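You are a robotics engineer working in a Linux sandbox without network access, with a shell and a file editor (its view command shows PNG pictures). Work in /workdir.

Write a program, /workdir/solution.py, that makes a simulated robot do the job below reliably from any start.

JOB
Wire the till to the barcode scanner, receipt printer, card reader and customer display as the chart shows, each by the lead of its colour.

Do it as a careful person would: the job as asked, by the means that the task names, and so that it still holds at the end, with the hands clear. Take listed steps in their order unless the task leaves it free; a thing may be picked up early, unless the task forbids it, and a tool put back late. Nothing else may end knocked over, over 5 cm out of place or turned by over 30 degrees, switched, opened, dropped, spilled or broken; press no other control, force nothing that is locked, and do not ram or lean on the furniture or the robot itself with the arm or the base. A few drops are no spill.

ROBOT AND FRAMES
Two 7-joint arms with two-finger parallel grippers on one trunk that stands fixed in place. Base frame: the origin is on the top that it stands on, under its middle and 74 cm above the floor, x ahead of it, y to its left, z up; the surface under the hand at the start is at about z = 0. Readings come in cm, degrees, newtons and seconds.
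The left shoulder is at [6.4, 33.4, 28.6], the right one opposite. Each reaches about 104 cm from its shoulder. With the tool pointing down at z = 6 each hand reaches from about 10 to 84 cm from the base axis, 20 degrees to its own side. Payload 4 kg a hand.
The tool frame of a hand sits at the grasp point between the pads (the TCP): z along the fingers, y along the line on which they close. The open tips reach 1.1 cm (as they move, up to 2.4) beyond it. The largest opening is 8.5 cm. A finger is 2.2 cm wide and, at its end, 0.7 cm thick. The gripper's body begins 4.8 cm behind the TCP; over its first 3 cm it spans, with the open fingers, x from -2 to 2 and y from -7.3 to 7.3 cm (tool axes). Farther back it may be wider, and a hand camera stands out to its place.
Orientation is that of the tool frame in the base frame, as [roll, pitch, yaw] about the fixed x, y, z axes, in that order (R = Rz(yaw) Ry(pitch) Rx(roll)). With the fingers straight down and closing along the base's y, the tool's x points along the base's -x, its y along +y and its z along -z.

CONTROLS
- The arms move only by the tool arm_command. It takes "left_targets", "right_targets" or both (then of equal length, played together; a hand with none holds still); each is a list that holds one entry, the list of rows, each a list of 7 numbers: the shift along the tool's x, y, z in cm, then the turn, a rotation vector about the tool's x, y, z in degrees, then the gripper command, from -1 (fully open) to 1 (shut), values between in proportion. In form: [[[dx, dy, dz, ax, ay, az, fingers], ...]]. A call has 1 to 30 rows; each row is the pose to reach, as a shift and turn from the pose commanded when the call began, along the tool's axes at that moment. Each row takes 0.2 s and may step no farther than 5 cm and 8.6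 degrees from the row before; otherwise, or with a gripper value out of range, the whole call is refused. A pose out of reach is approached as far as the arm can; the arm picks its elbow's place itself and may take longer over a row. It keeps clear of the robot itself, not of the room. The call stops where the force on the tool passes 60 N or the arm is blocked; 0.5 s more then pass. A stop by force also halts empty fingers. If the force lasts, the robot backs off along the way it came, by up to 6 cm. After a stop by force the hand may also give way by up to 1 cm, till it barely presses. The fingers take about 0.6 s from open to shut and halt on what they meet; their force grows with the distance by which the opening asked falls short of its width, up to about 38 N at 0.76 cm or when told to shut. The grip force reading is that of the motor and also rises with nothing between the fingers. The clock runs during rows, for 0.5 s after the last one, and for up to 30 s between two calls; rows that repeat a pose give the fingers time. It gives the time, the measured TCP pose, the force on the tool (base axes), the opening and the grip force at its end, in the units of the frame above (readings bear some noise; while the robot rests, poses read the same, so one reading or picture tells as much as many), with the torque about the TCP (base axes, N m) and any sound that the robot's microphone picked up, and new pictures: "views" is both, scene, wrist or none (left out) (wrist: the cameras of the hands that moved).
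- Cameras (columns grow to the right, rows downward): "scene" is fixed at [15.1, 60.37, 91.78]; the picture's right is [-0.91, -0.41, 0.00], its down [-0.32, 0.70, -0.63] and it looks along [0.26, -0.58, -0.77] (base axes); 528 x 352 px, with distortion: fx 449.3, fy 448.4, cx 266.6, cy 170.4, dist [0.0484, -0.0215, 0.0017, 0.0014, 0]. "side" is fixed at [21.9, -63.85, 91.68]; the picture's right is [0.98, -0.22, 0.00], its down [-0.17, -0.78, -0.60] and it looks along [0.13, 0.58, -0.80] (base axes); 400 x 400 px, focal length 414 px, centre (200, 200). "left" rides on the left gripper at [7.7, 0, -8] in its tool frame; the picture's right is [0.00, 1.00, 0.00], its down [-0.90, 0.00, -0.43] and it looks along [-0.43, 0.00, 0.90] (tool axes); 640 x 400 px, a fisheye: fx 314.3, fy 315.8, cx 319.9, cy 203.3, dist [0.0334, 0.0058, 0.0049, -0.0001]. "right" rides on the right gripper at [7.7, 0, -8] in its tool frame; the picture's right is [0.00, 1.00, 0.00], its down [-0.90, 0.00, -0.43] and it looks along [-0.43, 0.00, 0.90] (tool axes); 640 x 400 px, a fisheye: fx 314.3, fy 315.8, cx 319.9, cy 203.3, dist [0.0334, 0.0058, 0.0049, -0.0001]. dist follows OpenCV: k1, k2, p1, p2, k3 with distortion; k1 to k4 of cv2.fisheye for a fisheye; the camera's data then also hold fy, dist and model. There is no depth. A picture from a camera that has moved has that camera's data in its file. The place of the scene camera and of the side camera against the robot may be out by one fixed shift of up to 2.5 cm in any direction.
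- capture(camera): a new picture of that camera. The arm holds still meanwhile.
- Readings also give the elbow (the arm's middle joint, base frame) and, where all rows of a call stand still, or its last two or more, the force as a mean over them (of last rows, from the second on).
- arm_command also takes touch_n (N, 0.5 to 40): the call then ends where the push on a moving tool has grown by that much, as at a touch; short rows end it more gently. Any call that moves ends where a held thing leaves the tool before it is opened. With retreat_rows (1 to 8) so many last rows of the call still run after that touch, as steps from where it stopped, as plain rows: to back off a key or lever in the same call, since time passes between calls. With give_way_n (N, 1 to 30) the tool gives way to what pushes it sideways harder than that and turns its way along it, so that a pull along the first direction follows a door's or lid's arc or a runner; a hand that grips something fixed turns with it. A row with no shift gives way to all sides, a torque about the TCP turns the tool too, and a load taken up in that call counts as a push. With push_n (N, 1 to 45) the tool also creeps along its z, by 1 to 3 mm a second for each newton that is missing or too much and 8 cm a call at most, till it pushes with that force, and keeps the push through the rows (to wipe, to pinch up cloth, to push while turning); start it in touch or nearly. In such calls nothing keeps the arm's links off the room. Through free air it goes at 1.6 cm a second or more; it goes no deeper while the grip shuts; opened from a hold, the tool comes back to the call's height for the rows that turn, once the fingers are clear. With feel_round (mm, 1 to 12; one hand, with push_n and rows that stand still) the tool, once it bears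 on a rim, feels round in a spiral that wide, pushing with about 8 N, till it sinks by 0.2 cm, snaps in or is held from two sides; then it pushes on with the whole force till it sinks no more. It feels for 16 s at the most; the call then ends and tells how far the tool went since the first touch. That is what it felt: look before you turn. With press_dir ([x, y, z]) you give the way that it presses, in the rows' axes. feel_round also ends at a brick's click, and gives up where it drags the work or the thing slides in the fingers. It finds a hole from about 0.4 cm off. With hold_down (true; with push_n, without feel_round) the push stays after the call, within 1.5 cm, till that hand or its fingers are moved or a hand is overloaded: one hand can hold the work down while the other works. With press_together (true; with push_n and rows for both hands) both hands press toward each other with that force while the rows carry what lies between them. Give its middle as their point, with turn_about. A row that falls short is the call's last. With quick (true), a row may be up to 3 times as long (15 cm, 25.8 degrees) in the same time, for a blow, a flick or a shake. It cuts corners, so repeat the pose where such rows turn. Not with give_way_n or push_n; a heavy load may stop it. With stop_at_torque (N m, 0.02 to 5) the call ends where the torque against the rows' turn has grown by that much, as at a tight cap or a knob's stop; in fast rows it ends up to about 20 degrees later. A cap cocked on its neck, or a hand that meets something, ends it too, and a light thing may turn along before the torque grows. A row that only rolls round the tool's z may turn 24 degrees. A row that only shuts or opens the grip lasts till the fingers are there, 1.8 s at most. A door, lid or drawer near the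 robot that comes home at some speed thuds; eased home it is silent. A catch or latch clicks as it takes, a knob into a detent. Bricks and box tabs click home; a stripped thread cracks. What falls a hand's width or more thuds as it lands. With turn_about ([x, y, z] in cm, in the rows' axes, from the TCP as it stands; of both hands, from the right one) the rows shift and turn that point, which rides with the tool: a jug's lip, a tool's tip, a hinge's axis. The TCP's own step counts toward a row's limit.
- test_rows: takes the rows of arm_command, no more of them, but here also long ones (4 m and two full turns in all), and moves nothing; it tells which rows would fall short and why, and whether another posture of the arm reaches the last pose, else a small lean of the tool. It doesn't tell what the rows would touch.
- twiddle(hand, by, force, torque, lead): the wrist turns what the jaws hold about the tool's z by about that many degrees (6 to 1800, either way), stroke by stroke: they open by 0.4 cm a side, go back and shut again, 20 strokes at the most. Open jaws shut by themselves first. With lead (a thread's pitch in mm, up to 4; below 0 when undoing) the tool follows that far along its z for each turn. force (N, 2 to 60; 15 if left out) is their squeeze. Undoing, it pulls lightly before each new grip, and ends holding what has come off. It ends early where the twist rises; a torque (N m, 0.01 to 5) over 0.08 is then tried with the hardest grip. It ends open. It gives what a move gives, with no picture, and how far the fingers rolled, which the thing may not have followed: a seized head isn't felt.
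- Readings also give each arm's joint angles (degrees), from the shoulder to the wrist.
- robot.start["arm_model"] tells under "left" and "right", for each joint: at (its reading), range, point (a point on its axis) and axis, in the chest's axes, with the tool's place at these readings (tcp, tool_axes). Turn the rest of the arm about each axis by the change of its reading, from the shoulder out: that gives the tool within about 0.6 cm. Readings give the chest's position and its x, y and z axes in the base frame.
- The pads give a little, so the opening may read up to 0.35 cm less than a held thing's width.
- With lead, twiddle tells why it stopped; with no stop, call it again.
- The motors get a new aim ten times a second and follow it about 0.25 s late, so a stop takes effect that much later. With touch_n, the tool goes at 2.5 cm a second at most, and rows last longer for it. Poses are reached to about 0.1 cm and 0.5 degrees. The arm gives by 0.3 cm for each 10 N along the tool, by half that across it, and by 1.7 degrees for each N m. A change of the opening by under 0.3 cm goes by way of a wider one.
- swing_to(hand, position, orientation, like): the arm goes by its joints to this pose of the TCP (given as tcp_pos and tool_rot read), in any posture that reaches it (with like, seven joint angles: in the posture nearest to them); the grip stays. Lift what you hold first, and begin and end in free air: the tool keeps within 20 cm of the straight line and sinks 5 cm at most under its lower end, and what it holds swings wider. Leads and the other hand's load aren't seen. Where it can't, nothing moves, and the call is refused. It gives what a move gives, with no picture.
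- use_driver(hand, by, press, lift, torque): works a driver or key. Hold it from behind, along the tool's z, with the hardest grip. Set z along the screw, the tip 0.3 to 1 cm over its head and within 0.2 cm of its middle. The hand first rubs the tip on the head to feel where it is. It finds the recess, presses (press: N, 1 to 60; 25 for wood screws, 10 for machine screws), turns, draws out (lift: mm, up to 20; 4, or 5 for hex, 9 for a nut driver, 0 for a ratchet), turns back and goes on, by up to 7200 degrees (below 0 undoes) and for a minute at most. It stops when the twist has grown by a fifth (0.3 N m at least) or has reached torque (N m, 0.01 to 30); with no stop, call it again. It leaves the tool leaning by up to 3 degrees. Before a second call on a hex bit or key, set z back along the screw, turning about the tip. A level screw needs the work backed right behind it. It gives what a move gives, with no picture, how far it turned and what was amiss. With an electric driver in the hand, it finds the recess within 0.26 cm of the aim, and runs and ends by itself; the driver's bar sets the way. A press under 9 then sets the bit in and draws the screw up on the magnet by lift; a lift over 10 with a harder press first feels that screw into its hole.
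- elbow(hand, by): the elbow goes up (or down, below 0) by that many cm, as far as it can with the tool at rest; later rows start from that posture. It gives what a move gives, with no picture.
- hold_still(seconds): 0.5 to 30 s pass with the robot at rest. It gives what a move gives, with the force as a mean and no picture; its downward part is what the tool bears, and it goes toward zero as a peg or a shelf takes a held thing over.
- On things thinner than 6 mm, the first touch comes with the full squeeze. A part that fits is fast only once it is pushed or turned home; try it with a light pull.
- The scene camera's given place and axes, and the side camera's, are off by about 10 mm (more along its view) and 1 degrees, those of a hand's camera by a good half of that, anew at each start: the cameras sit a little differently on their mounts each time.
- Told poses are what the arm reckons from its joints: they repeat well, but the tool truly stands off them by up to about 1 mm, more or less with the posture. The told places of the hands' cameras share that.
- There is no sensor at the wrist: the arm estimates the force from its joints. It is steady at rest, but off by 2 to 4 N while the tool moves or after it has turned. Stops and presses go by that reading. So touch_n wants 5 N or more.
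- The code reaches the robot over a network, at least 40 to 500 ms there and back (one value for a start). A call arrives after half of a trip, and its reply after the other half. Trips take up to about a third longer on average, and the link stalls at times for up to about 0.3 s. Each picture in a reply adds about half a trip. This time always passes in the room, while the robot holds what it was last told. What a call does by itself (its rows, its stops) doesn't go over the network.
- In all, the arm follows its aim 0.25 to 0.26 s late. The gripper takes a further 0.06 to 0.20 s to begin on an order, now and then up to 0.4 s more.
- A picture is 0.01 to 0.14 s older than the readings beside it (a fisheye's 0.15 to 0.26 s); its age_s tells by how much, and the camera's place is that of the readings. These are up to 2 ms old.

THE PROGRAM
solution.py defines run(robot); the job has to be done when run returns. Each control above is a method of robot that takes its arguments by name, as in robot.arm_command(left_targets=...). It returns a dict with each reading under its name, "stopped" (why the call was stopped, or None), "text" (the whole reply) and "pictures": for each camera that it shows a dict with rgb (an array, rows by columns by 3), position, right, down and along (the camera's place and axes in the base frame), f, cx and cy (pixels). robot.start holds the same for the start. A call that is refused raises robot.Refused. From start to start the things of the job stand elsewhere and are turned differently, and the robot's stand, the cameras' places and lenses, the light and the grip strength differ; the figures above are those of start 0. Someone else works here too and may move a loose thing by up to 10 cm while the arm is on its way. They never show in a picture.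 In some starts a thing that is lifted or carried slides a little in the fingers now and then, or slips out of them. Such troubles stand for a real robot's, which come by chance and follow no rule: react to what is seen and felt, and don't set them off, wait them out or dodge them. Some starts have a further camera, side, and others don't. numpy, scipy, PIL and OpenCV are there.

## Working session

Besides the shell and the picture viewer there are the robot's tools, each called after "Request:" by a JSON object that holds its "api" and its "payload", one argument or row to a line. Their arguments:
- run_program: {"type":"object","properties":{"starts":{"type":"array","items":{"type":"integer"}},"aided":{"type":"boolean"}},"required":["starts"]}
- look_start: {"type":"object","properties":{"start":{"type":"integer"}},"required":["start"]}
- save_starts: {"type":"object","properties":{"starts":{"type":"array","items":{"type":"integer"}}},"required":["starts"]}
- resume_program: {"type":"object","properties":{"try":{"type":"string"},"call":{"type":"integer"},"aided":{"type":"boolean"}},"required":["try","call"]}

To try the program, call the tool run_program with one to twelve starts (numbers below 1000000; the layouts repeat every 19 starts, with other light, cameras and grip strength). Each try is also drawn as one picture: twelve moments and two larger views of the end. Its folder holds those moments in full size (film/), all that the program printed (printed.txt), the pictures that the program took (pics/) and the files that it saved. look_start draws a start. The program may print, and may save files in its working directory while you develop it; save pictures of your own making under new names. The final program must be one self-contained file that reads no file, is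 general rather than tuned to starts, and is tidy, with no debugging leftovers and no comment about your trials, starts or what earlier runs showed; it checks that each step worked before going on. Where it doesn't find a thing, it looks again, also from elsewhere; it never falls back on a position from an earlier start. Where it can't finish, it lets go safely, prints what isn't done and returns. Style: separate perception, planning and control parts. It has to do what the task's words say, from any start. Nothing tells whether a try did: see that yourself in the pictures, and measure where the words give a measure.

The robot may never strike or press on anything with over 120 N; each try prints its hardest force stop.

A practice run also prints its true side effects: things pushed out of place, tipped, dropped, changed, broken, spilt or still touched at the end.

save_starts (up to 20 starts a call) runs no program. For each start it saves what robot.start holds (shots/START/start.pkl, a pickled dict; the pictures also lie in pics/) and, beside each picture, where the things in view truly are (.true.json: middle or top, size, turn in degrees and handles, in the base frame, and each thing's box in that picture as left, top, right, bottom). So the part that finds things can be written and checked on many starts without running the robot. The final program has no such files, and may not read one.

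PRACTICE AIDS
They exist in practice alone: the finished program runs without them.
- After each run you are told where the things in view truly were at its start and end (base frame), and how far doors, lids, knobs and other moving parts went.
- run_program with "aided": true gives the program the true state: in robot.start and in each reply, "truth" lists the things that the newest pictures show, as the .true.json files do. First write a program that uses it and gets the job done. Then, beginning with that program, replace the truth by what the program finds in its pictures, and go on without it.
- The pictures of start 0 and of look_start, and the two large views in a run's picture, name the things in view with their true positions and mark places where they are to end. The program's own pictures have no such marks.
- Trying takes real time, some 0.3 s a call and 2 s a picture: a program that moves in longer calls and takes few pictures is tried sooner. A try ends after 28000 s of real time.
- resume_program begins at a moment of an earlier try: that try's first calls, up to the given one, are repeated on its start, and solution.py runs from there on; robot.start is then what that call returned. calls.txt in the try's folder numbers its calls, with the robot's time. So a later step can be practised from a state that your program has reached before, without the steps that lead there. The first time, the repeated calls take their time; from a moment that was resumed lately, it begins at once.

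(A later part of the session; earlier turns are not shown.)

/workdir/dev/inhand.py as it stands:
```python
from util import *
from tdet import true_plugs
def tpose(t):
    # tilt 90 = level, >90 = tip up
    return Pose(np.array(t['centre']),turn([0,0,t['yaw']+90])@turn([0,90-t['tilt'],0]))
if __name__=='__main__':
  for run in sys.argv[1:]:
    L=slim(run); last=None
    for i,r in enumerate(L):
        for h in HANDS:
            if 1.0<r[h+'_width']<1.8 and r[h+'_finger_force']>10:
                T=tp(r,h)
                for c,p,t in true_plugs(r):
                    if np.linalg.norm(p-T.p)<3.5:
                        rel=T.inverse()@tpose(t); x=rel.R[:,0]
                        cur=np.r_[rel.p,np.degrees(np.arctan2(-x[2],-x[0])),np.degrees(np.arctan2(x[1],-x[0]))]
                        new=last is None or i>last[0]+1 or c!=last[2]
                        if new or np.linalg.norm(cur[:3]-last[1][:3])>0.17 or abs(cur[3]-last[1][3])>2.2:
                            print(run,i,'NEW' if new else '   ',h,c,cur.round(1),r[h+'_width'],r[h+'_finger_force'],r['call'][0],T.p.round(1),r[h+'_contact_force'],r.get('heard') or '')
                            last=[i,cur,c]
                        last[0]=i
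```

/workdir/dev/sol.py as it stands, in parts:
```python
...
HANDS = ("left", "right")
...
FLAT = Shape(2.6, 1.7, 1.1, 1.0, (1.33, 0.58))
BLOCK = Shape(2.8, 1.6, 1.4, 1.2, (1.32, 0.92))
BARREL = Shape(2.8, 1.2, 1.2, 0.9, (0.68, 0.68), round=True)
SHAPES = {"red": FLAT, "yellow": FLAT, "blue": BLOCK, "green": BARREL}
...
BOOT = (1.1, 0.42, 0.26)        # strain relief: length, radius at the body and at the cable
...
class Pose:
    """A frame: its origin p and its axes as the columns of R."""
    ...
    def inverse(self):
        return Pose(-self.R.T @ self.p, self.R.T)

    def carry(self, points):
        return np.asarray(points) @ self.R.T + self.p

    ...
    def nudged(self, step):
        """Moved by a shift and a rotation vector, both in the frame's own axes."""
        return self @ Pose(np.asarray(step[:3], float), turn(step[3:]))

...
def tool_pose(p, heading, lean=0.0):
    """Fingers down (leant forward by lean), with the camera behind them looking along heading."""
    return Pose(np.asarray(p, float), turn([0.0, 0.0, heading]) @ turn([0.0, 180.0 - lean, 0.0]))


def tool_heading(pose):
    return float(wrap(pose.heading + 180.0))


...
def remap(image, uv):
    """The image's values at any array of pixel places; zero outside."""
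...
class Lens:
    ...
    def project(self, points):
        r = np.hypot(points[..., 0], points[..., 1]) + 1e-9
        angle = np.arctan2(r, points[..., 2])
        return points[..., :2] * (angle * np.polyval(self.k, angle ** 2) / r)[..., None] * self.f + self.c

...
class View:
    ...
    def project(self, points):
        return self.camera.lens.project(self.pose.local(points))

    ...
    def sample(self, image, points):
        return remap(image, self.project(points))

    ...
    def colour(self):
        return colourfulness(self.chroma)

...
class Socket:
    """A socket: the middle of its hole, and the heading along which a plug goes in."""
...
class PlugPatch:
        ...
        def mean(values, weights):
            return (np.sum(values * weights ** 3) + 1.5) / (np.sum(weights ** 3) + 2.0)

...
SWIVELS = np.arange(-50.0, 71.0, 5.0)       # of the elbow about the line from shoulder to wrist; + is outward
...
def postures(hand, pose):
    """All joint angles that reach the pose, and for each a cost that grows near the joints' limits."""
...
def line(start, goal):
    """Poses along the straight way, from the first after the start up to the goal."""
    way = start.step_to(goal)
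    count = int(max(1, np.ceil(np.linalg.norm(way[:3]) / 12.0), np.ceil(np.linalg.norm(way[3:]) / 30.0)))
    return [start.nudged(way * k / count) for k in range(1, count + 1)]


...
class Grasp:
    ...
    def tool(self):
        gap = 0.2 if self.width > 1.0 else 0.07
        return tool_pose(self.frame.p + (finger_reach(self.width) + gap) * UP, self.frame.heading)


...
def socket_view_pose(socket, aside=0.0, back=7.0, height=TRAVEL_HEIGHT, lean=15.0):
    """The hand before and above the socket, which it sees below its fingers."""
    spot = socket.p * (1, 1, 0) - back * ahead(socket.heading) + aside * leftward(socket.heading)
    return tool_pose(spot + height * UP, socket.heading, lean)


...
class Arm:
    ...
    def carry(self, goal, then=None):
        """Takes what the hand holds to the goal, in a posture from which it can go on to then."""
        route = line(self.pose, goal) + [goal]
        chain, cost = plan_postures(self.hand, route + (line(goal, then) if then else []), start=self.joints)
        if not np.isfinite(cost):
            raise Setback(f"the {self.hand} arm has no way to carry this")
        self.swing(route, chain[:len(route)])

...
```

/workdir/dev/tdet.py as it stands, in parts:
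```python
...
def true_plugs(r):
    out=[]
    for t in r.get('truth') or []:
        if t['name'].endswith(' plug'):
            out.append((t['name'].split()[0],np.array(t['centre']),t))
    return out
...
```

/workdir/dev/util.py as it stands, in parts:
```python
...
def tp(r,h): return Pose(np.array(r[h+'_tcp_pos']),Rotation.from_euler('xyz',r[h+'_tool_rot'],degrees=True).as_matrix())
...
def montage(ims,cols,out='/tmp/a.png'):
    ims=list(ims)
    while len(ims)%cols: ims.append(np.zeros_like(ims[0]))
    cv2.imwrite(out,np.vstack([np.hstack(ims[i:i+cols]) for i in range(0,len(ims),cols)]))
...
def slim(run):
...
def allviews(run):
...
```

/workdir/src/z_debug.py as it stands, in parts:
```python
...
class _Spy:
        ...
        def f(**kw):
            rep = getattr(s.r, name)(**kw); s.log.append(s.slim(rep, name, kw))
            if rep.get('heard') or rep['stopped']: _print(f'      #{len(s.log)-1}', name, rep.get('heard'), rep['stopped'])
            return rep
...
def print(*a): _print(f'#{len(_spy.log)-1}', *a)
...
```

View /tmp/a.png

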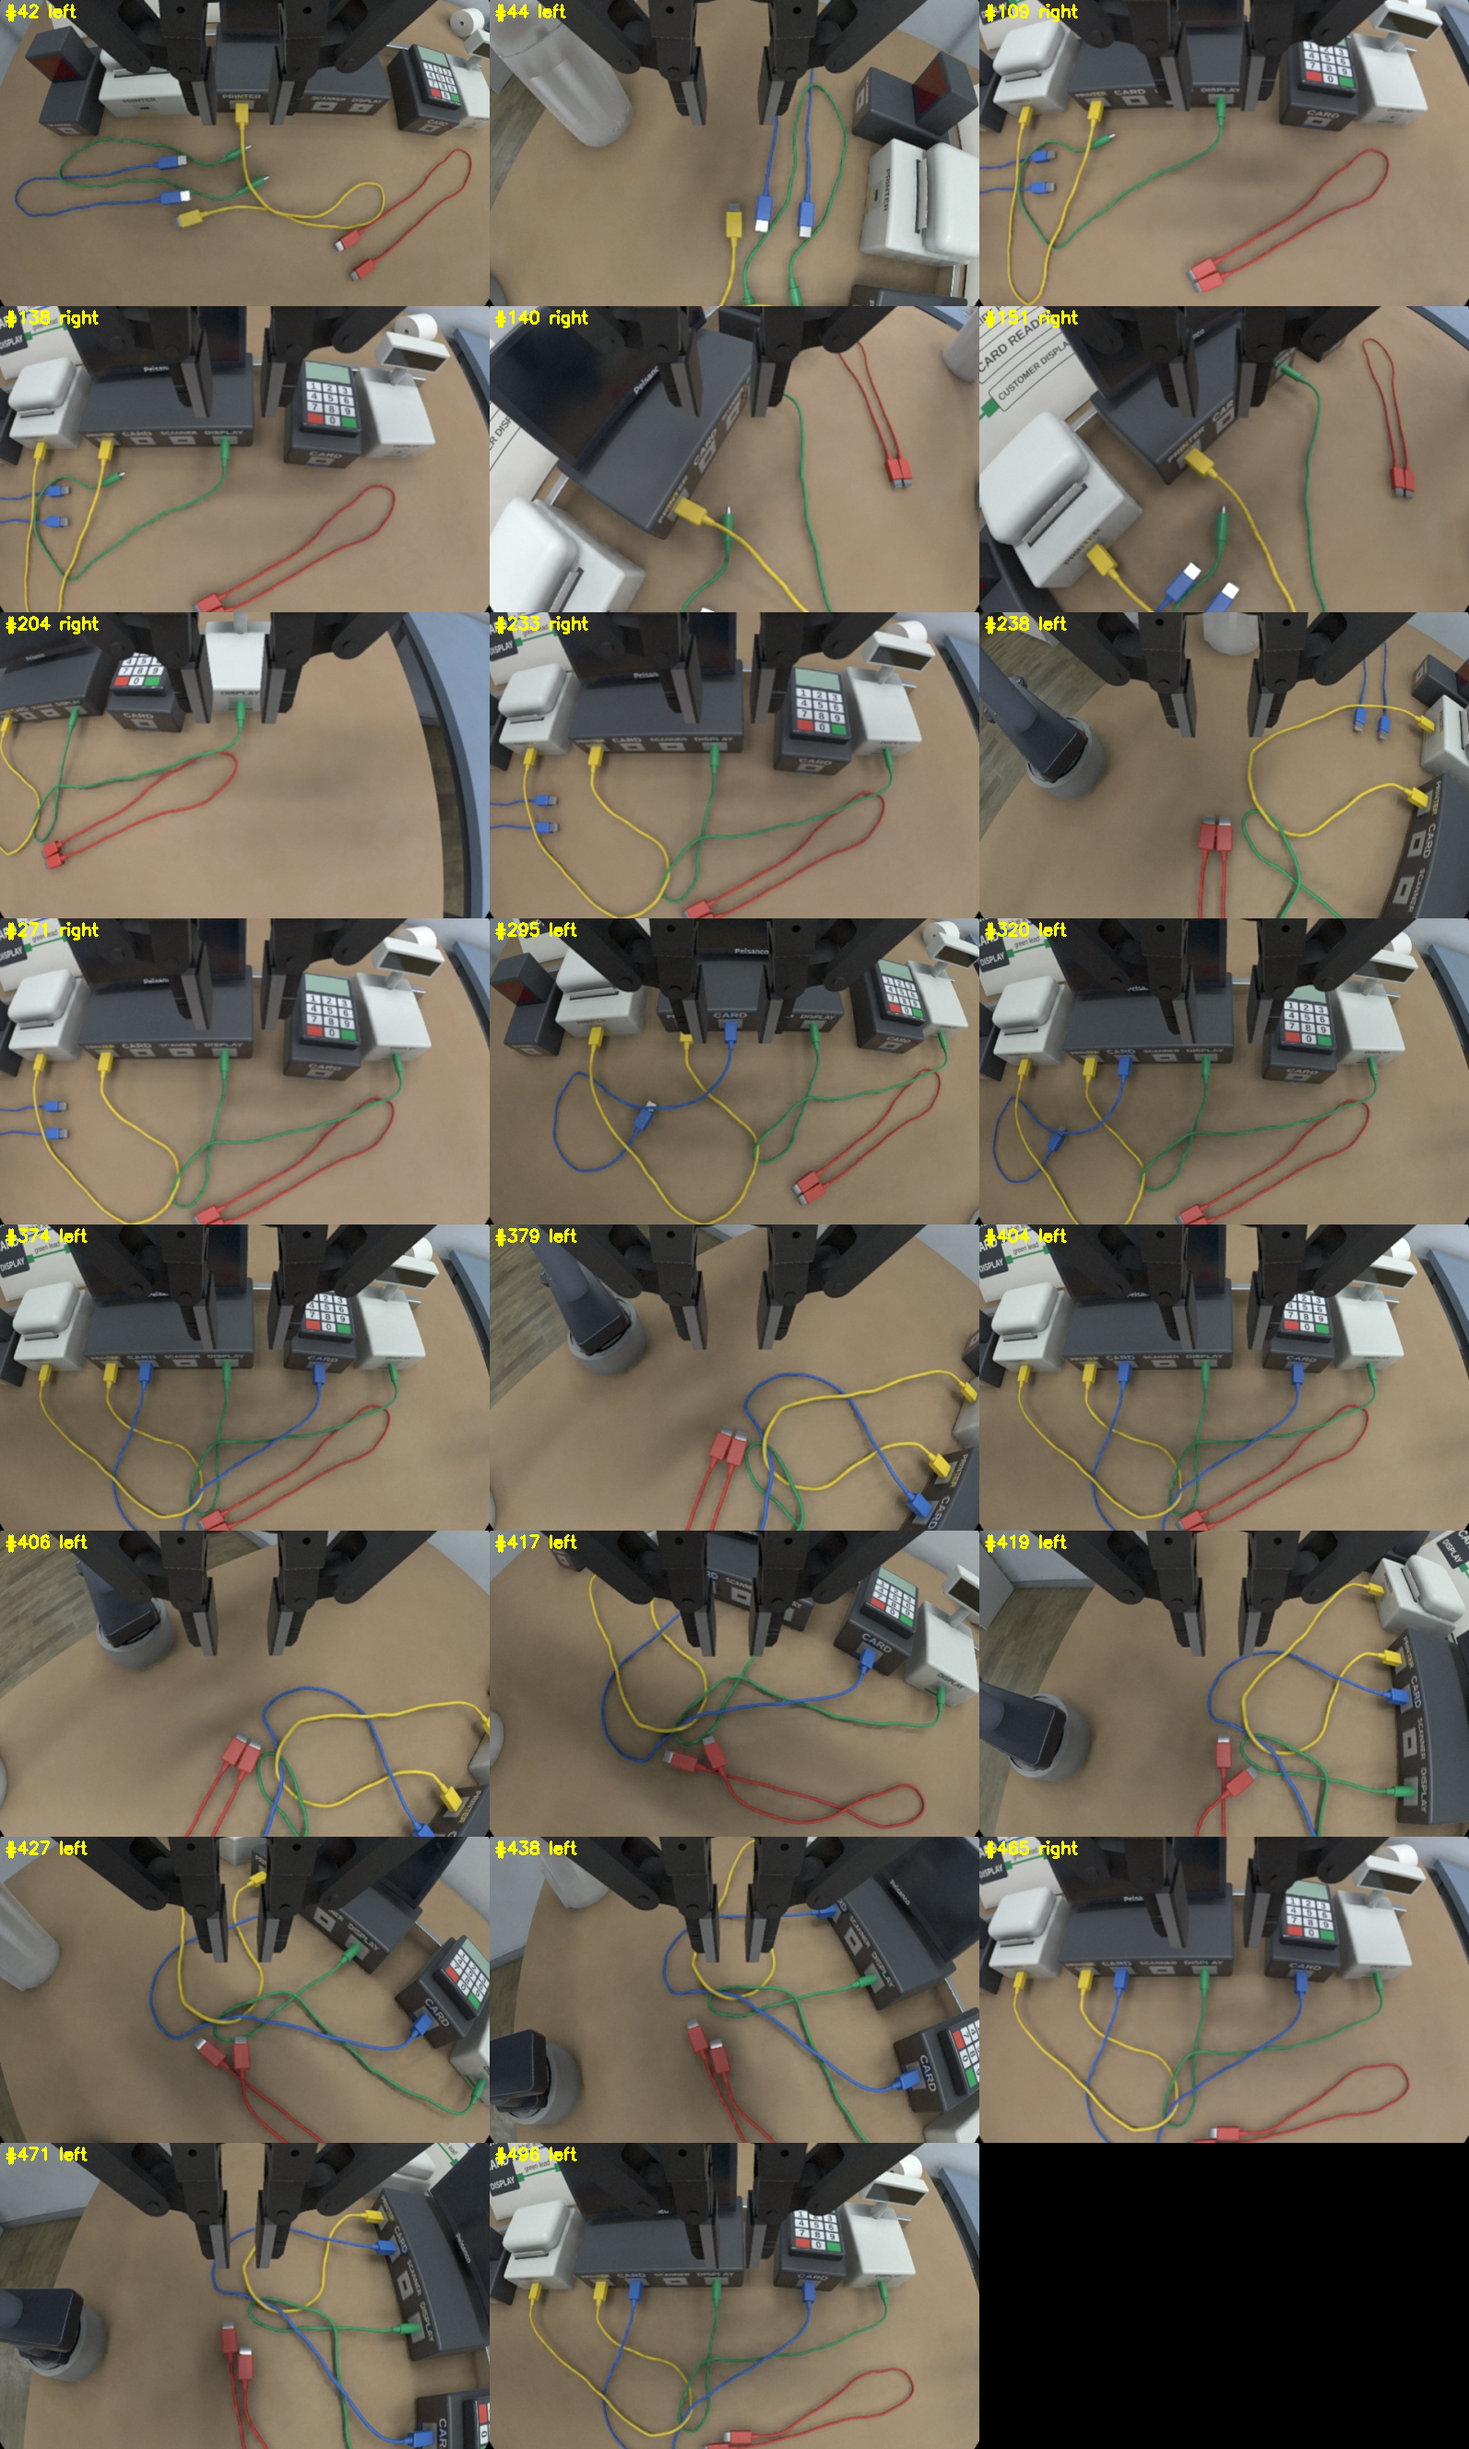

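```bash
cd /workdir; cat > dev/held.py <<'E'
from util import *
from tdet import true_plugs
from inhand import tpose
def held_views(run):
    L,V=allviews(run); out=[]; grp=0; prev=-9
    for i,r in enumerate(L):
        hs=[h for h in HANDS if 1.0<r[h+'_width']<1.8 and r[h+'_finger_force']>10]
        if not hs: continue
        if i!=prev+1: grp+=1
        prev=i
        if i in V and V[i].hand==hs[0]:
            v=V[i]
            for c,p,t in true_plugs(r):
                if np.linalg.norm(p-v.tool.p)<3.5: out.append((run,grp,i,v,c,tp(r,v.hand).inverse()@tpose(t)))
    return out
def zoom(v,sc=3.0,w=66,h=130):
    c=v.project(v.tool.carry([0.3,0,2.0]))
    M=np.array([[-sc,0,w*sc/2+sc*c[0]],[0,-sc,h*sc/2+sc*c[1]]])
    return cv2.warpAffine((255*(v.rgb[...,::-1]/255)**.7).astype(np.uint8),M,(int(w*sc),int(h*sc)),flags=cv2.INTER_CUBIC)
if __name__=='__main__':
    ims=[]
    for run in sys.argv[1:]:
        for run,g,i,v,c,rel in held_views(run):
            im=zoom(v,2.6); x=rel.R[:,0]
            cv2.putText(im,f'{run}#{i} {np.degrees(np.arctan2(-x[2],-x[0])):.0f}',(3,14),0,.5,(0,255,255),1); ims.append(im)
    montage(ims[:54],9)
E
python dev/held.py 8s12 8s2 8s5
```

```text
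(no output)
```

View /tmp/a.png

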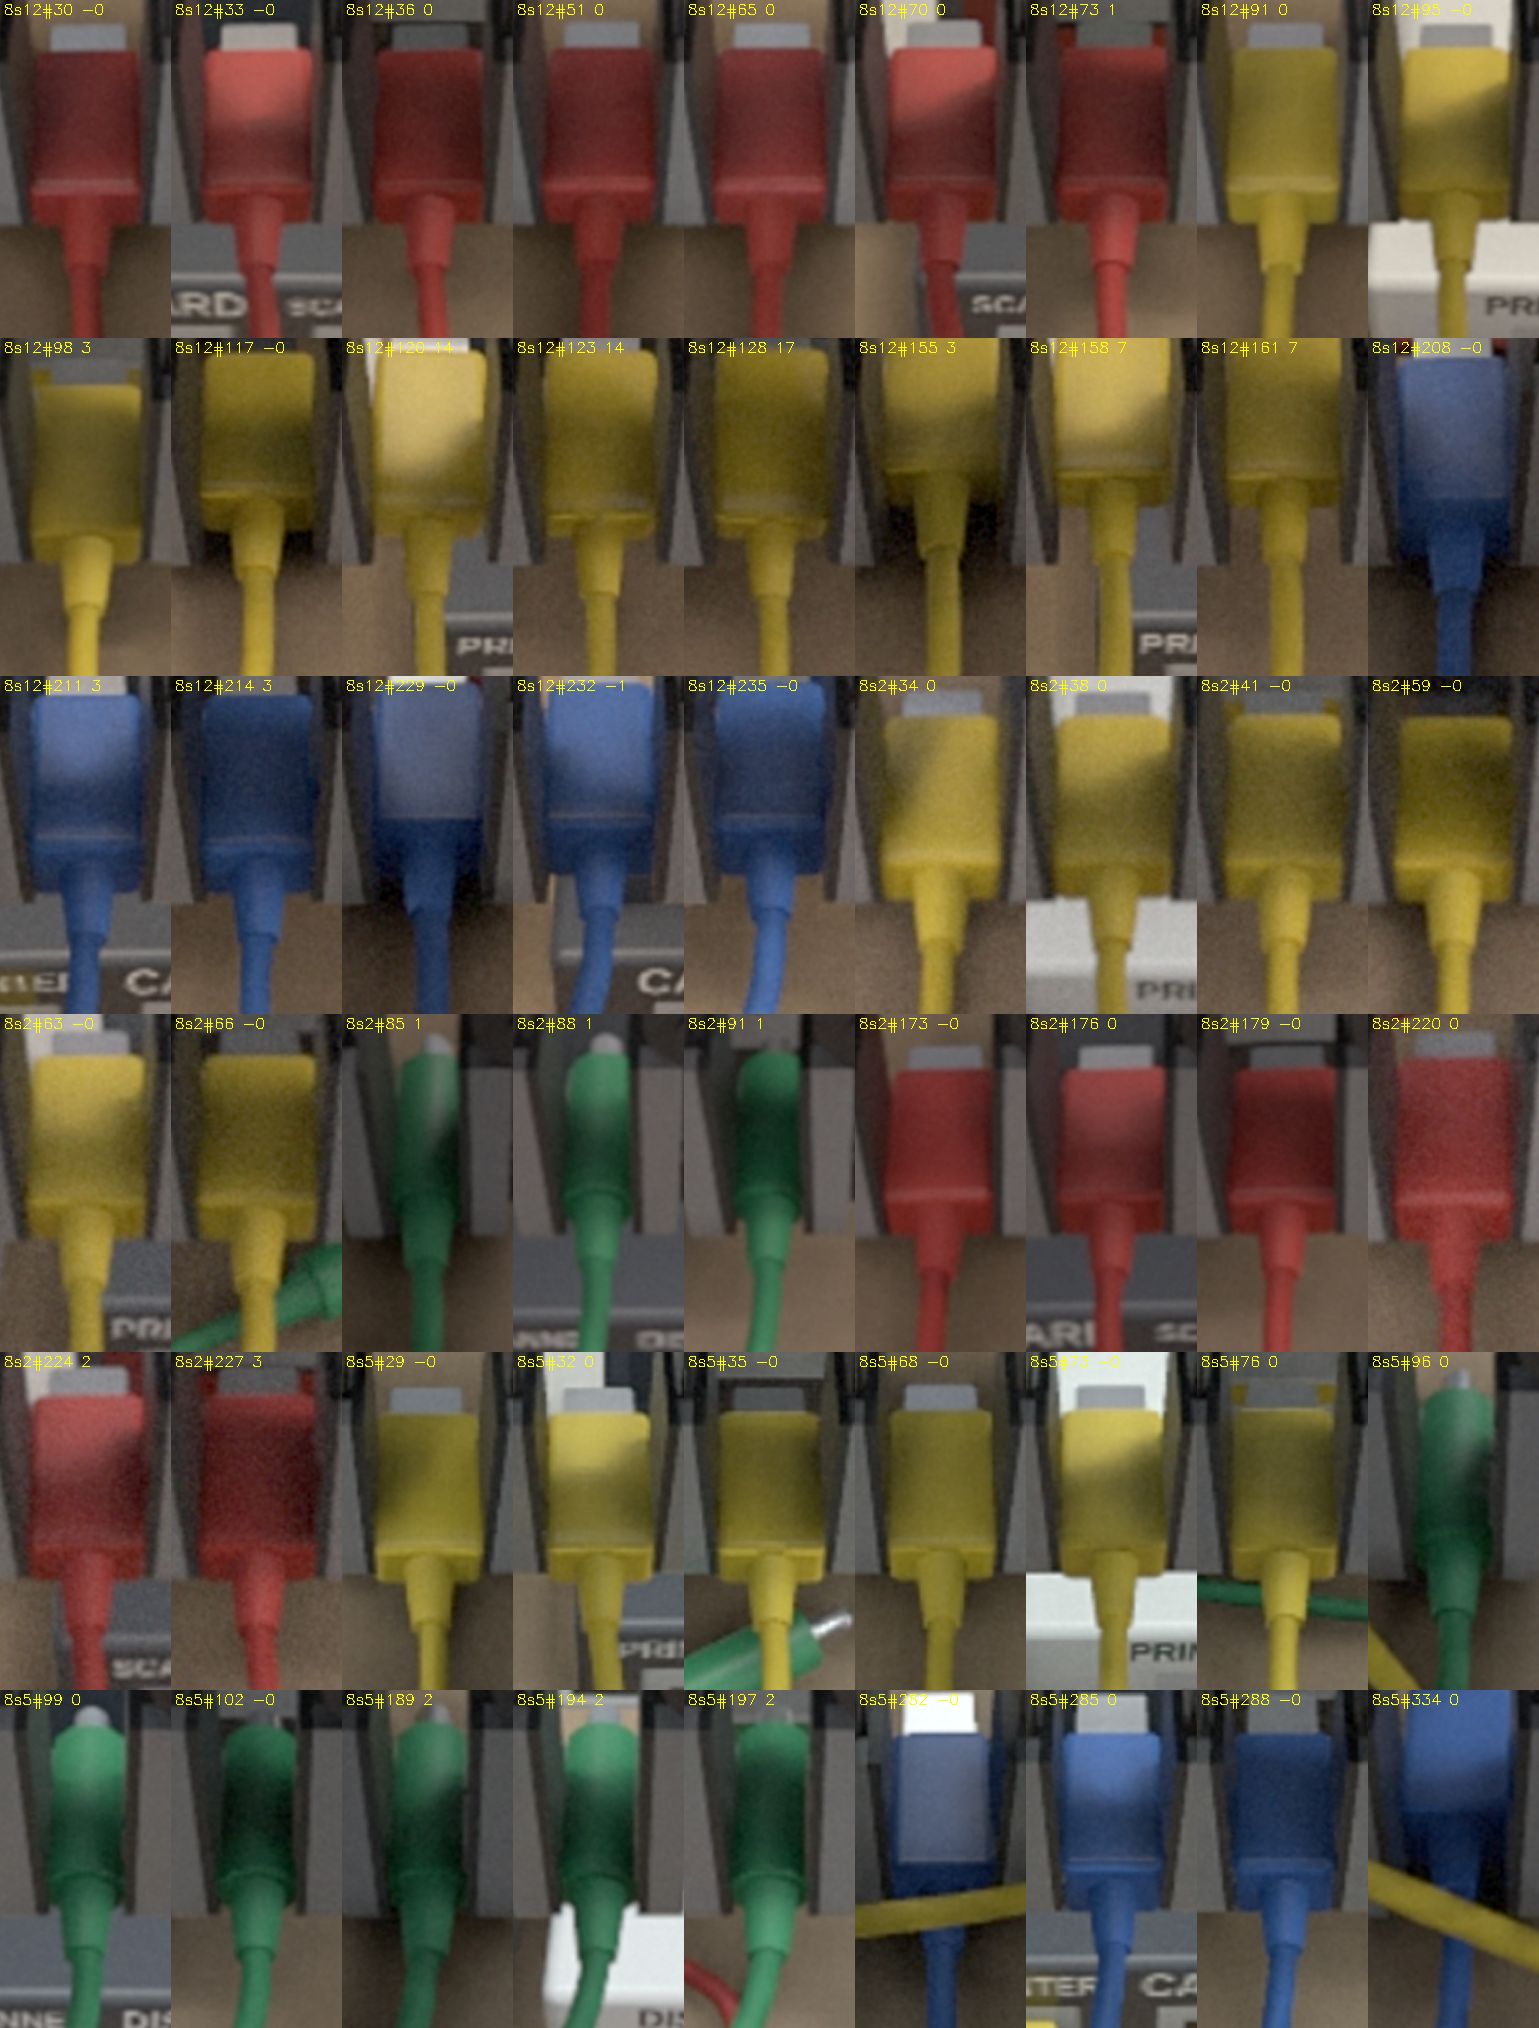

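```bash
cd /workdir; cat > dev/tprof.py <<'E'
from held import *
import pickle
H=[]
for run in ('7','8s12','8s2','8s5'): H+=held_views(run)
def landmarks(shape):
    h=shape.length/2; r=0.0 if shape.round else 0.04
    return np.array([(h-r,0,shape.height/2-r),(-h+r,0,-(0.3 if shape.round else shape.height/2-r)),(-h-BOOT[0],0,0.0)])
def rows_of(v,pose,shape): return v.project(v.tool.carry(pose.carry(landmarks(shape))))[:,1]
def measure(v,pose,c,reach=14):
    shape=SHAPES[c]; uv=v.project(v.tool.carry(pose.carry(landmarks(shape))))
    px=v.camera.lens.f[0]/np.linalg.norm(pose.carry(landmarks(shape))-v.camera.true.p,axis=1)
    img=v.colour[c]; level=np.median(v.sample(img,v.tool.carry(pose.carry([(-shape.length/2-0.6,0,0.2),(-shape.length/2-0.3,0,0.3),(0.8,0,shape.height/2)]))))
    img=np.clip(img/level*1.25-0.15,0,1); out=[]; P=[]
    dv=np.arange(-reach,reach+.1,.5)
    for (u,w),s,half,sign in zip(uv,px,(0.2 if shape.round else 0.45,shape.width/2-0.05,0.55),(-1,1,1)):
        du=np.linspace(-half,half,25)*s
        prof=remap(img,np.stack(np.broadcast_arrays(u+du[None],w+dv[:,None]),-1)).mean(axis=1)*2*half
        d=sign*ndimage.gaussian_filter1d(prof,2.5,order=1,mode='nearest')*2
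        k=np.argmax(d[1:-1]*(1-0.3*np.abs(dv[1:-1])/reach))+1
        out.append(dv[k]+0.25*(d[k-1]-d[k+1])/min(d[k-1]-2*d[k]+d[k+1],-1e-9)); P.append(d[k])
    return np.array(out),np.array(P)
for run,g,i,v,c,rel in H:
    s=SHAPES[c]; off={FLAT:0.05,BLOCK:-0.33,BARREL:-0.1}[s]
    pose=rel.nudged([off,0,0,0,0,0]); pose=Pose(pose.p*(1,0,1),pose.R)
    m,P=measure(v,pose,c,7); x=rel.R[:,0]
    print(run,g,i,c,f'{np.degrees(np.arctan2(-x[2],-x[0])):5.1f}',m.round(1),(m-m[0]).round(1)[1:],P.round(2))
E
python dev/tprof.py
```

```text
7 1 33 green   0.3 [-0.8  0.7  1.3] [1.5 2.1] [0.07 0.06 0.03]
7 1 39 green   0.0 [0.5 1.6 1.7] [1.1 1.2] [0.11 0.06 0.03]
7 1 42 green   0.3 [0.6 1.3 1.5] [0.7 0.9] [0.11 0.06 0.03]
7 2 83 yellow   0.1 [-2.6 -5.2 -3.9] [-2.6 -1.2] [0.09 0.18 0.03]
7 2 91 yellow   0.0 [-0.9 -2.4 -3.1] [-1.4 -2.2] [0.24 0.2  0.02]
7 2 94 yellow   0.9 [-0.5 -3.  -1.9] [-2.5 -1.4] [0.24 0.2  0.03]
7 3 113 yellow  -0.2 [-3.1 -5.1 -3. ] [-1.9  0.1] [0.13 0.18 0.03]
7 3 120 yellow  -0.8 [-1.9 -2.5 -4.1] [-0.6 -2.2] [0.24 0.23 0.03]
7 3 123 yellow  -0.2 [-0.4 -2.3 -1.7] [-1.9 -1.3] [0.24 0.19 0.02]
7 4 154 red   0.1 [-1.7 -4.1 -4.1] [-2.4 -2.4] [0.25 0.2  0.04]
7 4 160 red   0.1 [-1.3 -2.6 -2.8] [-1.3 -1.5] [0.23 0.22 0.03]
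7 4 163 red  -0.0 [-1.7 -3.6 -4.5] [-1.9 -2.7] [0.24 0.21 0.04]
7 5 185 red   0.1 [-1.2 -4.  -4. ] [-2.8 -2.8] [0.25 0.2  0.03]
7 5 193 red   0.1 [-1.4 -3.5 -4. ] [-2.1 -2.6] [0.24 0.22 0.03]
7 5 196 red  -0.0 [-1.9 -4.2 -5. ] [-2.3 -3.1] [0.25 0.19 0.04]
7 6 222 blue  -0.3 [-0.6  2.8  1.4] [3.4 2. ] [0.16 0.11 0.06]
7 6 228 blue  -1.0 [0.6 4.7 0.8] [4.1 0.3] [0.24 0.19 0.02]
7 6 231 blue  -0.0 [0.7 4.3 2.6] [3.6 1.9] [0.24 0.21 0.03]
8s12 1 30 red  -0.0 [-2.2 -4.  -3.8] [-1.8 -1.6] [0.23 0.18 0.03]
8s12 1 33 red  -0.0 [-1.7 -2.6 -3. ] [-0.9 -1.3] [0.24 0.21 0.04]
8s12 1 36 red   0.2 [-2.5 -4.3 -4.8] [-1.8 -2.3] [0.24 0.2  0.03]
8s12 2 51 red   0.1 [-4.1 -5.8 -5.5] [-1.7 -1.4] [0.24 0.16 0.03]
8s12 3 65 red   0.0 [-2.3 -4.  -3.8] [-1.6 -1.4] [0.24 0.18 0.03]
8s12 3 70 red   0.1 [-0.7 -2.  -2.4] [-1.4 -1.7] [0.24 0.22 0.04]
8s12 3 73 red   0.7 [-1.1 -2.9 -3.3] [-1.8 -2.2] [0.24 0.2  0.03]
8s12 4 91 yellow   0.1 [-2.4 -4.7 -2.7] [-2.4 -0.3] [0.23 0.16 0.03]
8s12 4 95 yellow  -0.0 [-1.9 -1.4 -2.7] [ 0.5 -0.8] [0.24 0.25 0.03]
8s12 4 98 yellow   2.8 [-1.1 -3.6 -3.4] [-2.5 -2.2] [0.24 0.17 0.02]
8s12 5 117 yellow  -0.4 [-0.5 -4.1 -4.1] [-3.6 -3.5] [0.23 0.17 0.04]
8s12 5 120 yellow  14.2 [-0.1 -2.4 -2.1] [-2.3 -2. ] [0.14 0.18 0.03]
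8s12 5 123 yellow  13.8 [-1.  -4.2 -3.1] [-3.2 -2. ] [0.25 0.17 0.03]
8s12 5 128 yellow  16.7 [-0.6 -4.6 -3.8] [-3.9 -3.1] [0.25 0.16 0.03]
8s12 6 155 yellow   2.8 [ 0.1 -0.8 -2.1] [-0.9 -2.2] [0.24 0.12 0.03]
8s12 6 158 yellow   7.1 [-1.8 -3.5 -4. ] [-1.7 -2.1] [0.22 0.21 0.03]
8s12 6 161 yellow   6.8 [-1.2 -4.  -4. ] [-2.8 -2.8] [0.23 0.21 0.03]
8s12 7 208 blue  -0.0 [-0.9  1.5  4.3] [2.4 5.2] [0.13 0.15 0.03]
8s12 7 211 blue   3.0 [1.8 5.5 4.9] [3.6 3.1] [0.23 0.16 0.03]
8s12 7 214 blue   3.0 [2.  5.5 5.4] [3.4 3.4] [0.26 0.18 0.03]
8s12 8 229 blue  -0.3 [-0.9  3.1  2.5] [4.  3.4] [0.1  0.1  0.04]
8s12 8 232 blue  -0.8 [0.1 3.9 2.9] [3.8 2.9] [0.25 0.16 0.03]
8s12 8 235 blue  -0.1 [0.7 4.3 3.3] [3.6 2.6] [0.25 0.18 0.03]
8s2 1 34 yellow   0.0 [-2.7 -4.6 -5. ] [-1.9 -2.3] [0.19 0.18 0.02]
8s2 1 38 yellow   0.0 [-2.2 -2.2 -4. ] [-0.  -1.9] [0.23 0.25 0.03]
8s2 1 41 yellow  -0.0 [-1.7 -4.6 -4.7] [-2.8 -3. ] [0.23 0.19 0.03]
8s2 2 59 yellow  -0.0 [-2.5 -6.1 -5.5] [-3.5 -3. ] [0.23 0.07 0.02]
8s2 2 63 yellow  -0.1 [-3.6 -4.9 -5.4] [-1.3 -1.7] [0.24 0.19 0.03]
8s2 2 66 yellow  -0.2 [-2.2 -5.5 -3.5] [-3.3 -1.3] [0.24 0.14 0.03]
8s2 3 85 green   1.2 [-2.2 -1.8  0. ] [0.5 2.3] [0.07 0.03 0.03]
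8s2 3 88 green   1.0 [-0.8  0.3  1. ] [1.1 1.8] [0.1  0.05 0.03]
8s2 3 91 green   0.9 [-1.2  0.3 -0.2] [1.5 1. ] [0.11 0.07 0.03]
8s2 4 173 red  -0.1 [-2.2 -4.3 -4.5] [-2.1 -2.2] [0.25 0.19 0.03]
8s2 4 176 red   0.0 [-3.1 -4.3 -5.1] [-1.2 -2.1] [0.23 0.21 0.03]
8s2 4 179 red  -0.3 [-2.1 -4.4 -5.4] [-2.3 -3.3] [0.24 0.2  0.03]
8s2 5 220 red   0.0 [-2.1 -4.1 -4.1] [-2. -2.] [0.24 0.19 0.03]
8s2 5 224 red   2.0 [-2.1 -3.5 -3.3] [-1.4 -1.2] [0.23 0.21 0.03]
8s2 5 227 red   2.9 [-1.7 -3.9 -3.6] [-2.1 -1.9] [0.23 0.2  0.03]
8s5 1 29 yellow  -0.0 [-1.3 -3.5 -3.8] [-2.2 -2.5] [0.25 0.18 0.03]
8s5 1 32 yellow   0.2 [-3.2 -4.7  1.3] [-1.5  4.5] [0.23 0.21 0.01]
8s5 1 35 yellow  -0.2 [-0.6 -3.6 -2.6] [-3. -2.] [0.24 0.18 0.04]
8s5 3 68 yellow  -0.1 [-2.7 -5.5 -3.8] [-2.7 -1.1] [0.25 0.18 0.02]
8s5 3 73 yellow  -0.1 [-1.6 -1.6 -3.1] [ 0.  -1.6] [0.24 0.24 0.03]
8s5 3 76 yellow   0.1 [-1.7 -4.5 -2.5] [-2.9 -0.8] [0.23 0.17 0.03]
8s5 4 96 green   0.1 [-0.8  0.3  1.5] [1.1 2.3] [0.09 0.05 0.03]
8s5 4 99 green   0.2 [-0.3  1.9  1.7] [2.2 2. ] [0.11 0.07 0.03]
8s5 4 102 green  -0.1 [-0.6  1.3  1. ] [1.9 1.6] [0.11 0.07 0.03]
8s5 5 189 green   2.0 [-0.2 -0.   1.3] [0.2 1.5] [0.09 0.06 0.03]
8s5 5 194 green   2.2 [-1.5  1.9  1.5] [3.5 3.1] [0.11 0.08 0.03]
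8s5 5 197 green   1.9 [-1.6  0.3  0.8] [1.9 2.3] [0.11 0.06 0.02]
8s5 6 282 blue  -0.1 [nan nan nan] [nan nan] [nan nan nan]
8s5 6 285 blue   0.1 [-1.4  1.8  1.7] [3.2 3.1] [0.25 0.18 0.04]
8s5 6 288 blue  -0.1 [0.  3.5 3.1] [3.4 3.1] [0.25 0.19 0.03]
8s5 7 334 blue   0.0 [0.5 3.9 4.3] [3.4 3.8] [0.22 0.07 0.09]
8s5 7 338 blue  -0.1 [-1.8  3.6  1.1] [5.4 2.9] [0.22 0.17 0.03]
8s5 7 341 blue  -0.0 [1.3 5.1 3. ] [3.8 1.7] [0.23 0.18 0.03]
8s5 9 517 red  -4.9 [-2.7 -4.6 -4.8] [-1.9 -2.1] [0.24 0.2  0.03]
8s5 9 523 red  -4.8 [-1.8 -2.9 -3.5] [-1.1 -1.7] [0.24 0.24 0.03]
8s5 9 526 red  -4.3 [-1.1 -3.1 -3.8] [-2.1 -2.8] [0.25 0.22 0.03]/workdir/dev/tprof.py:13: RuntimeWarning: divide by zero encountered in divide
  img=np.clip(img/level*1.25-0.15,0,1); out=[]; P=[]
/workdir/dev/tprof.py:13: RuntimeWarning: invalid value encountered in divide
  img=np.clip(img/level*1.25-0.15,0,1); out=[]; P=[]
```

```bash
cd /workdir; cat > dev/rolls.py <<'E'
from util import *
from tdet import true_plugs
for run in sys.argv[1:]:
    L=slim(run); seen=set()
    for i,r in enumerate(L):
        for c,p,t in true_plugs(r):
            f,top=t['foot_top_z']; H=SHAPES[c].height
            if p[2]<1.6 and abs(t['tilt']-90)<4 and top-f>H+0.45 and (c,round(p[0]),round(p[1])) not in seen:
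                seen.add((c,round(p[0]),round(p[1]))); print(run,i,t)
E
python dev/rolls.py 7 8s12 8s2 8s5; cat > dev/tk2.py <<'E'
from util import *
L=slim('8s12'); r=L[52]; T=tp(r,'left'); J=np.array(r['left_joint angles']); print(T.p,tool_heading(T),J)
s=Socket(np.array([40.62,45.04,2.8]),0,FLAT); g=socket_view_pose(s,3.0)
for p in line(T,g):
    j,c=postures('left',p); ok=np.isfinite(c); print(p.p.round(1),round(tool_heading(p)),ok.sum(),np.tile(SWIVELS,4)[ok] if len(c)>1 else '', j[np.argmin(c)].round())
s=Socket(np.array([19.85,-12.18,2.8]),-45,BARREL)
for name,p in (('view',socket_view_pose(s,3)),('v0',socket_view_pose(s,0)),('v5',socket_view_pose(s,4,5,16,5)),('home',tool_pose([18.6,-11,4.8],-45))):
    for h in HANDS:
        j,c=postures(h,p); print(name,h,np.isfinite(c).sum(),c.min().round(1),j[np.argmin(c)].round())
L=slim('7')
for i,r in enumerate(L):
    if r['stopped']: print(i,r['stopped'][:100])
print(L[5]['text'][:1500])
E
python dev/tk2.py; grep -i "refus" runs/007*/printed.txt runs/007*/calls.txt | head
```

```text
7 98 {'name': 'green plug', 'centre': [32.7, -5.6, 0.6], 'size': [1.2, 1.2, 4.8], 'yaw': -150.0, 'tilt': 91, 'foot_top_z': [-0.2, 1.5]}
[22.05  1.52 12.  ] 74.30000000000001 [ 48.   23.6 -19.2 119.1  11.9  39.1  30.8]
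[24.4 10.8 13.2] 60 53 [-35. -30. -25. -20. -15. -10.  -5.   0.   5.  10.  15.  20.  25.  30.
  35.  40.  45.  50.  55.  60.  65.  70. -35. -30. -25. -20. -15. -10.
  -5.   5.  10.  15. -35. -30. -25. -20. -15.   5.  10.  15.  20.  25.
  30.  35.  40. -35. -30. -25. -20. -15.   5.  10.  15.] [ 26.  16. -34. 130.  20.  38.  46.]
[26.7 20.1 14.4] 45 83 [-40. -35. -30. -25. -20. -15. -10.  -5.   0.   5.  10.  15.  20.  25.
  30.  35.  40.  45.  50.  55.  60.  65.  70. -40. -35. -30. -25. -20.
 -15. -10.  -5.  10.  15.  20.  25.  30.  35.  40.  45.  50.  55.  60.
  65.  70. -40. -35. -30. -25. -20. -15.   5.  10.  15.  20.  25.  30.
  35.  40.  45.  50.  55.  60.  65.  70. -40. -35. -30. -25. -20. -15.
  10.  15.  20.  25.  30.  35.  40.  45.  50.  55.  60.  65.  70.] [-13.   9. -59. 138.  24.  37.  71.]
[29.  29.4 15.6] 30 0 [] [  89.   36.  109.  143.  -48.   51. -158.]
[31.3 38.7 16.8] 15 90 [-50. -45. -40. -35. -30. -25. -20. -15. -10.  -5.  10.  15.  20.  25.
  30.  35.  40.  45.  50.  55.  60.  65.  70. -50. -45. -40. -35. -30.
 -25. -20. -15. -10.  -5.  10.  15.  20.  25.  30.  35.  40.  45.  50.
  55.  60.  65.  70. -50. -45. -40. -35. -30. -25. -20. -15. -10.  10.
  15.  20.  25.  30.  35.  40.  45.  50.  55.  60.  65.  70. -50. -45.
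 -40. -35. -30. -25. -20. -15. -10.  10.  15.  20.  25.  30.  35.  40.
  45.  50.  55.  60.  65.  70.] [-105.   15. -104.  141.   29.   34.  144.]
[33.6 48.  18. ] 0 84 [-50. -45. -40. -35. -30. -25. -20. -15. -10.  -5.   0.   5.  10.  15.
  20.  40.  45.  50.  55.  60.  65.  70. -50. -45. -40. -35. -30. -25.
 -20. -15. -10.   5.  10.  15.  20.  40.  45.  50.  55.  60.  65.  70.
 -50. -45. -40. -35. -30. -25. -20. -15. -10.  -5.   0.  20.  25.  30.
  35.  40.  45.  50.  55.  60.  65.  70. -50. -45. -40. -35. -30. -25.
 -20. -15. -10.  20.  25.  30.  35.  40.  45.  50.  55.  60.  65.  70.] [ -97.    9.  -66.  132.   -0.   31. -148.]
view left 0 inf [ 137.   41.   88.  120.  -51.   53. -160.]
view right 0 inf [136.  42.  86. 118. -30.  64. 100.]
v0 left 0 inf [ 139.   42.   85.  117.  -50.   53. -166.]
v0 right 0 inf [142.  41.  90. 122. -29.  63.  98.]
v5 left 59 0.0 [ 55.  23. -24. 111.  17.  45. 137.]
v5 right 60 0.0 [ 40.  15. -35. 123.  18.  48.  49.]
home left 55 0.0 [ 64.  41. -15. 103.  16.  38. 137.]
home right 46 2.5 [  44.   27.  -21.  141. -143.  -16. -144.]
time: 12.2
left_tcp_pos: [19.99, 43.99, 31.99]
left_tool_rot: [-179.9, 0.0, -90.1]
left_contact_force: [2.7, 2.1, 3.1]
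left_moment: [-0.25, 0.14, 0.36]
left_width: 8.53
left_finger_force: 0.1
left_joint angles: [96.8, 23.0, 158.3, 119.3, -8.5, 82.3, 154.3]
left_elbow: [5.79, 16.19, 67.21]
right_tcp_pos: [53.37, -44.51, 28.77]
right_tool_rot: [180.0, 0.1, 180.0]
right_contact_force: [0.1, -1.0, -0.5]
right_moment: [0.15, 0.05, -0.02]
right_width: 8.53
right_finger_force: 0.1
right_joint angles: [18.0, 31.7, 54.7, 78.6, -25.7, 82.5, -144.2]
right_elbow: [27.73, -26.8, 64.1]
chest position: [0.02, -0.02, 28.59]
chest axes: [[1.0, 0.0, 0.0], [0.0, 1.0, 0.0], [0.0, 0.0, 1.0]]
runs/007_start0/printed.txt:#57   SETBACK swing_to was refused: it found no way there; nothing moved
```

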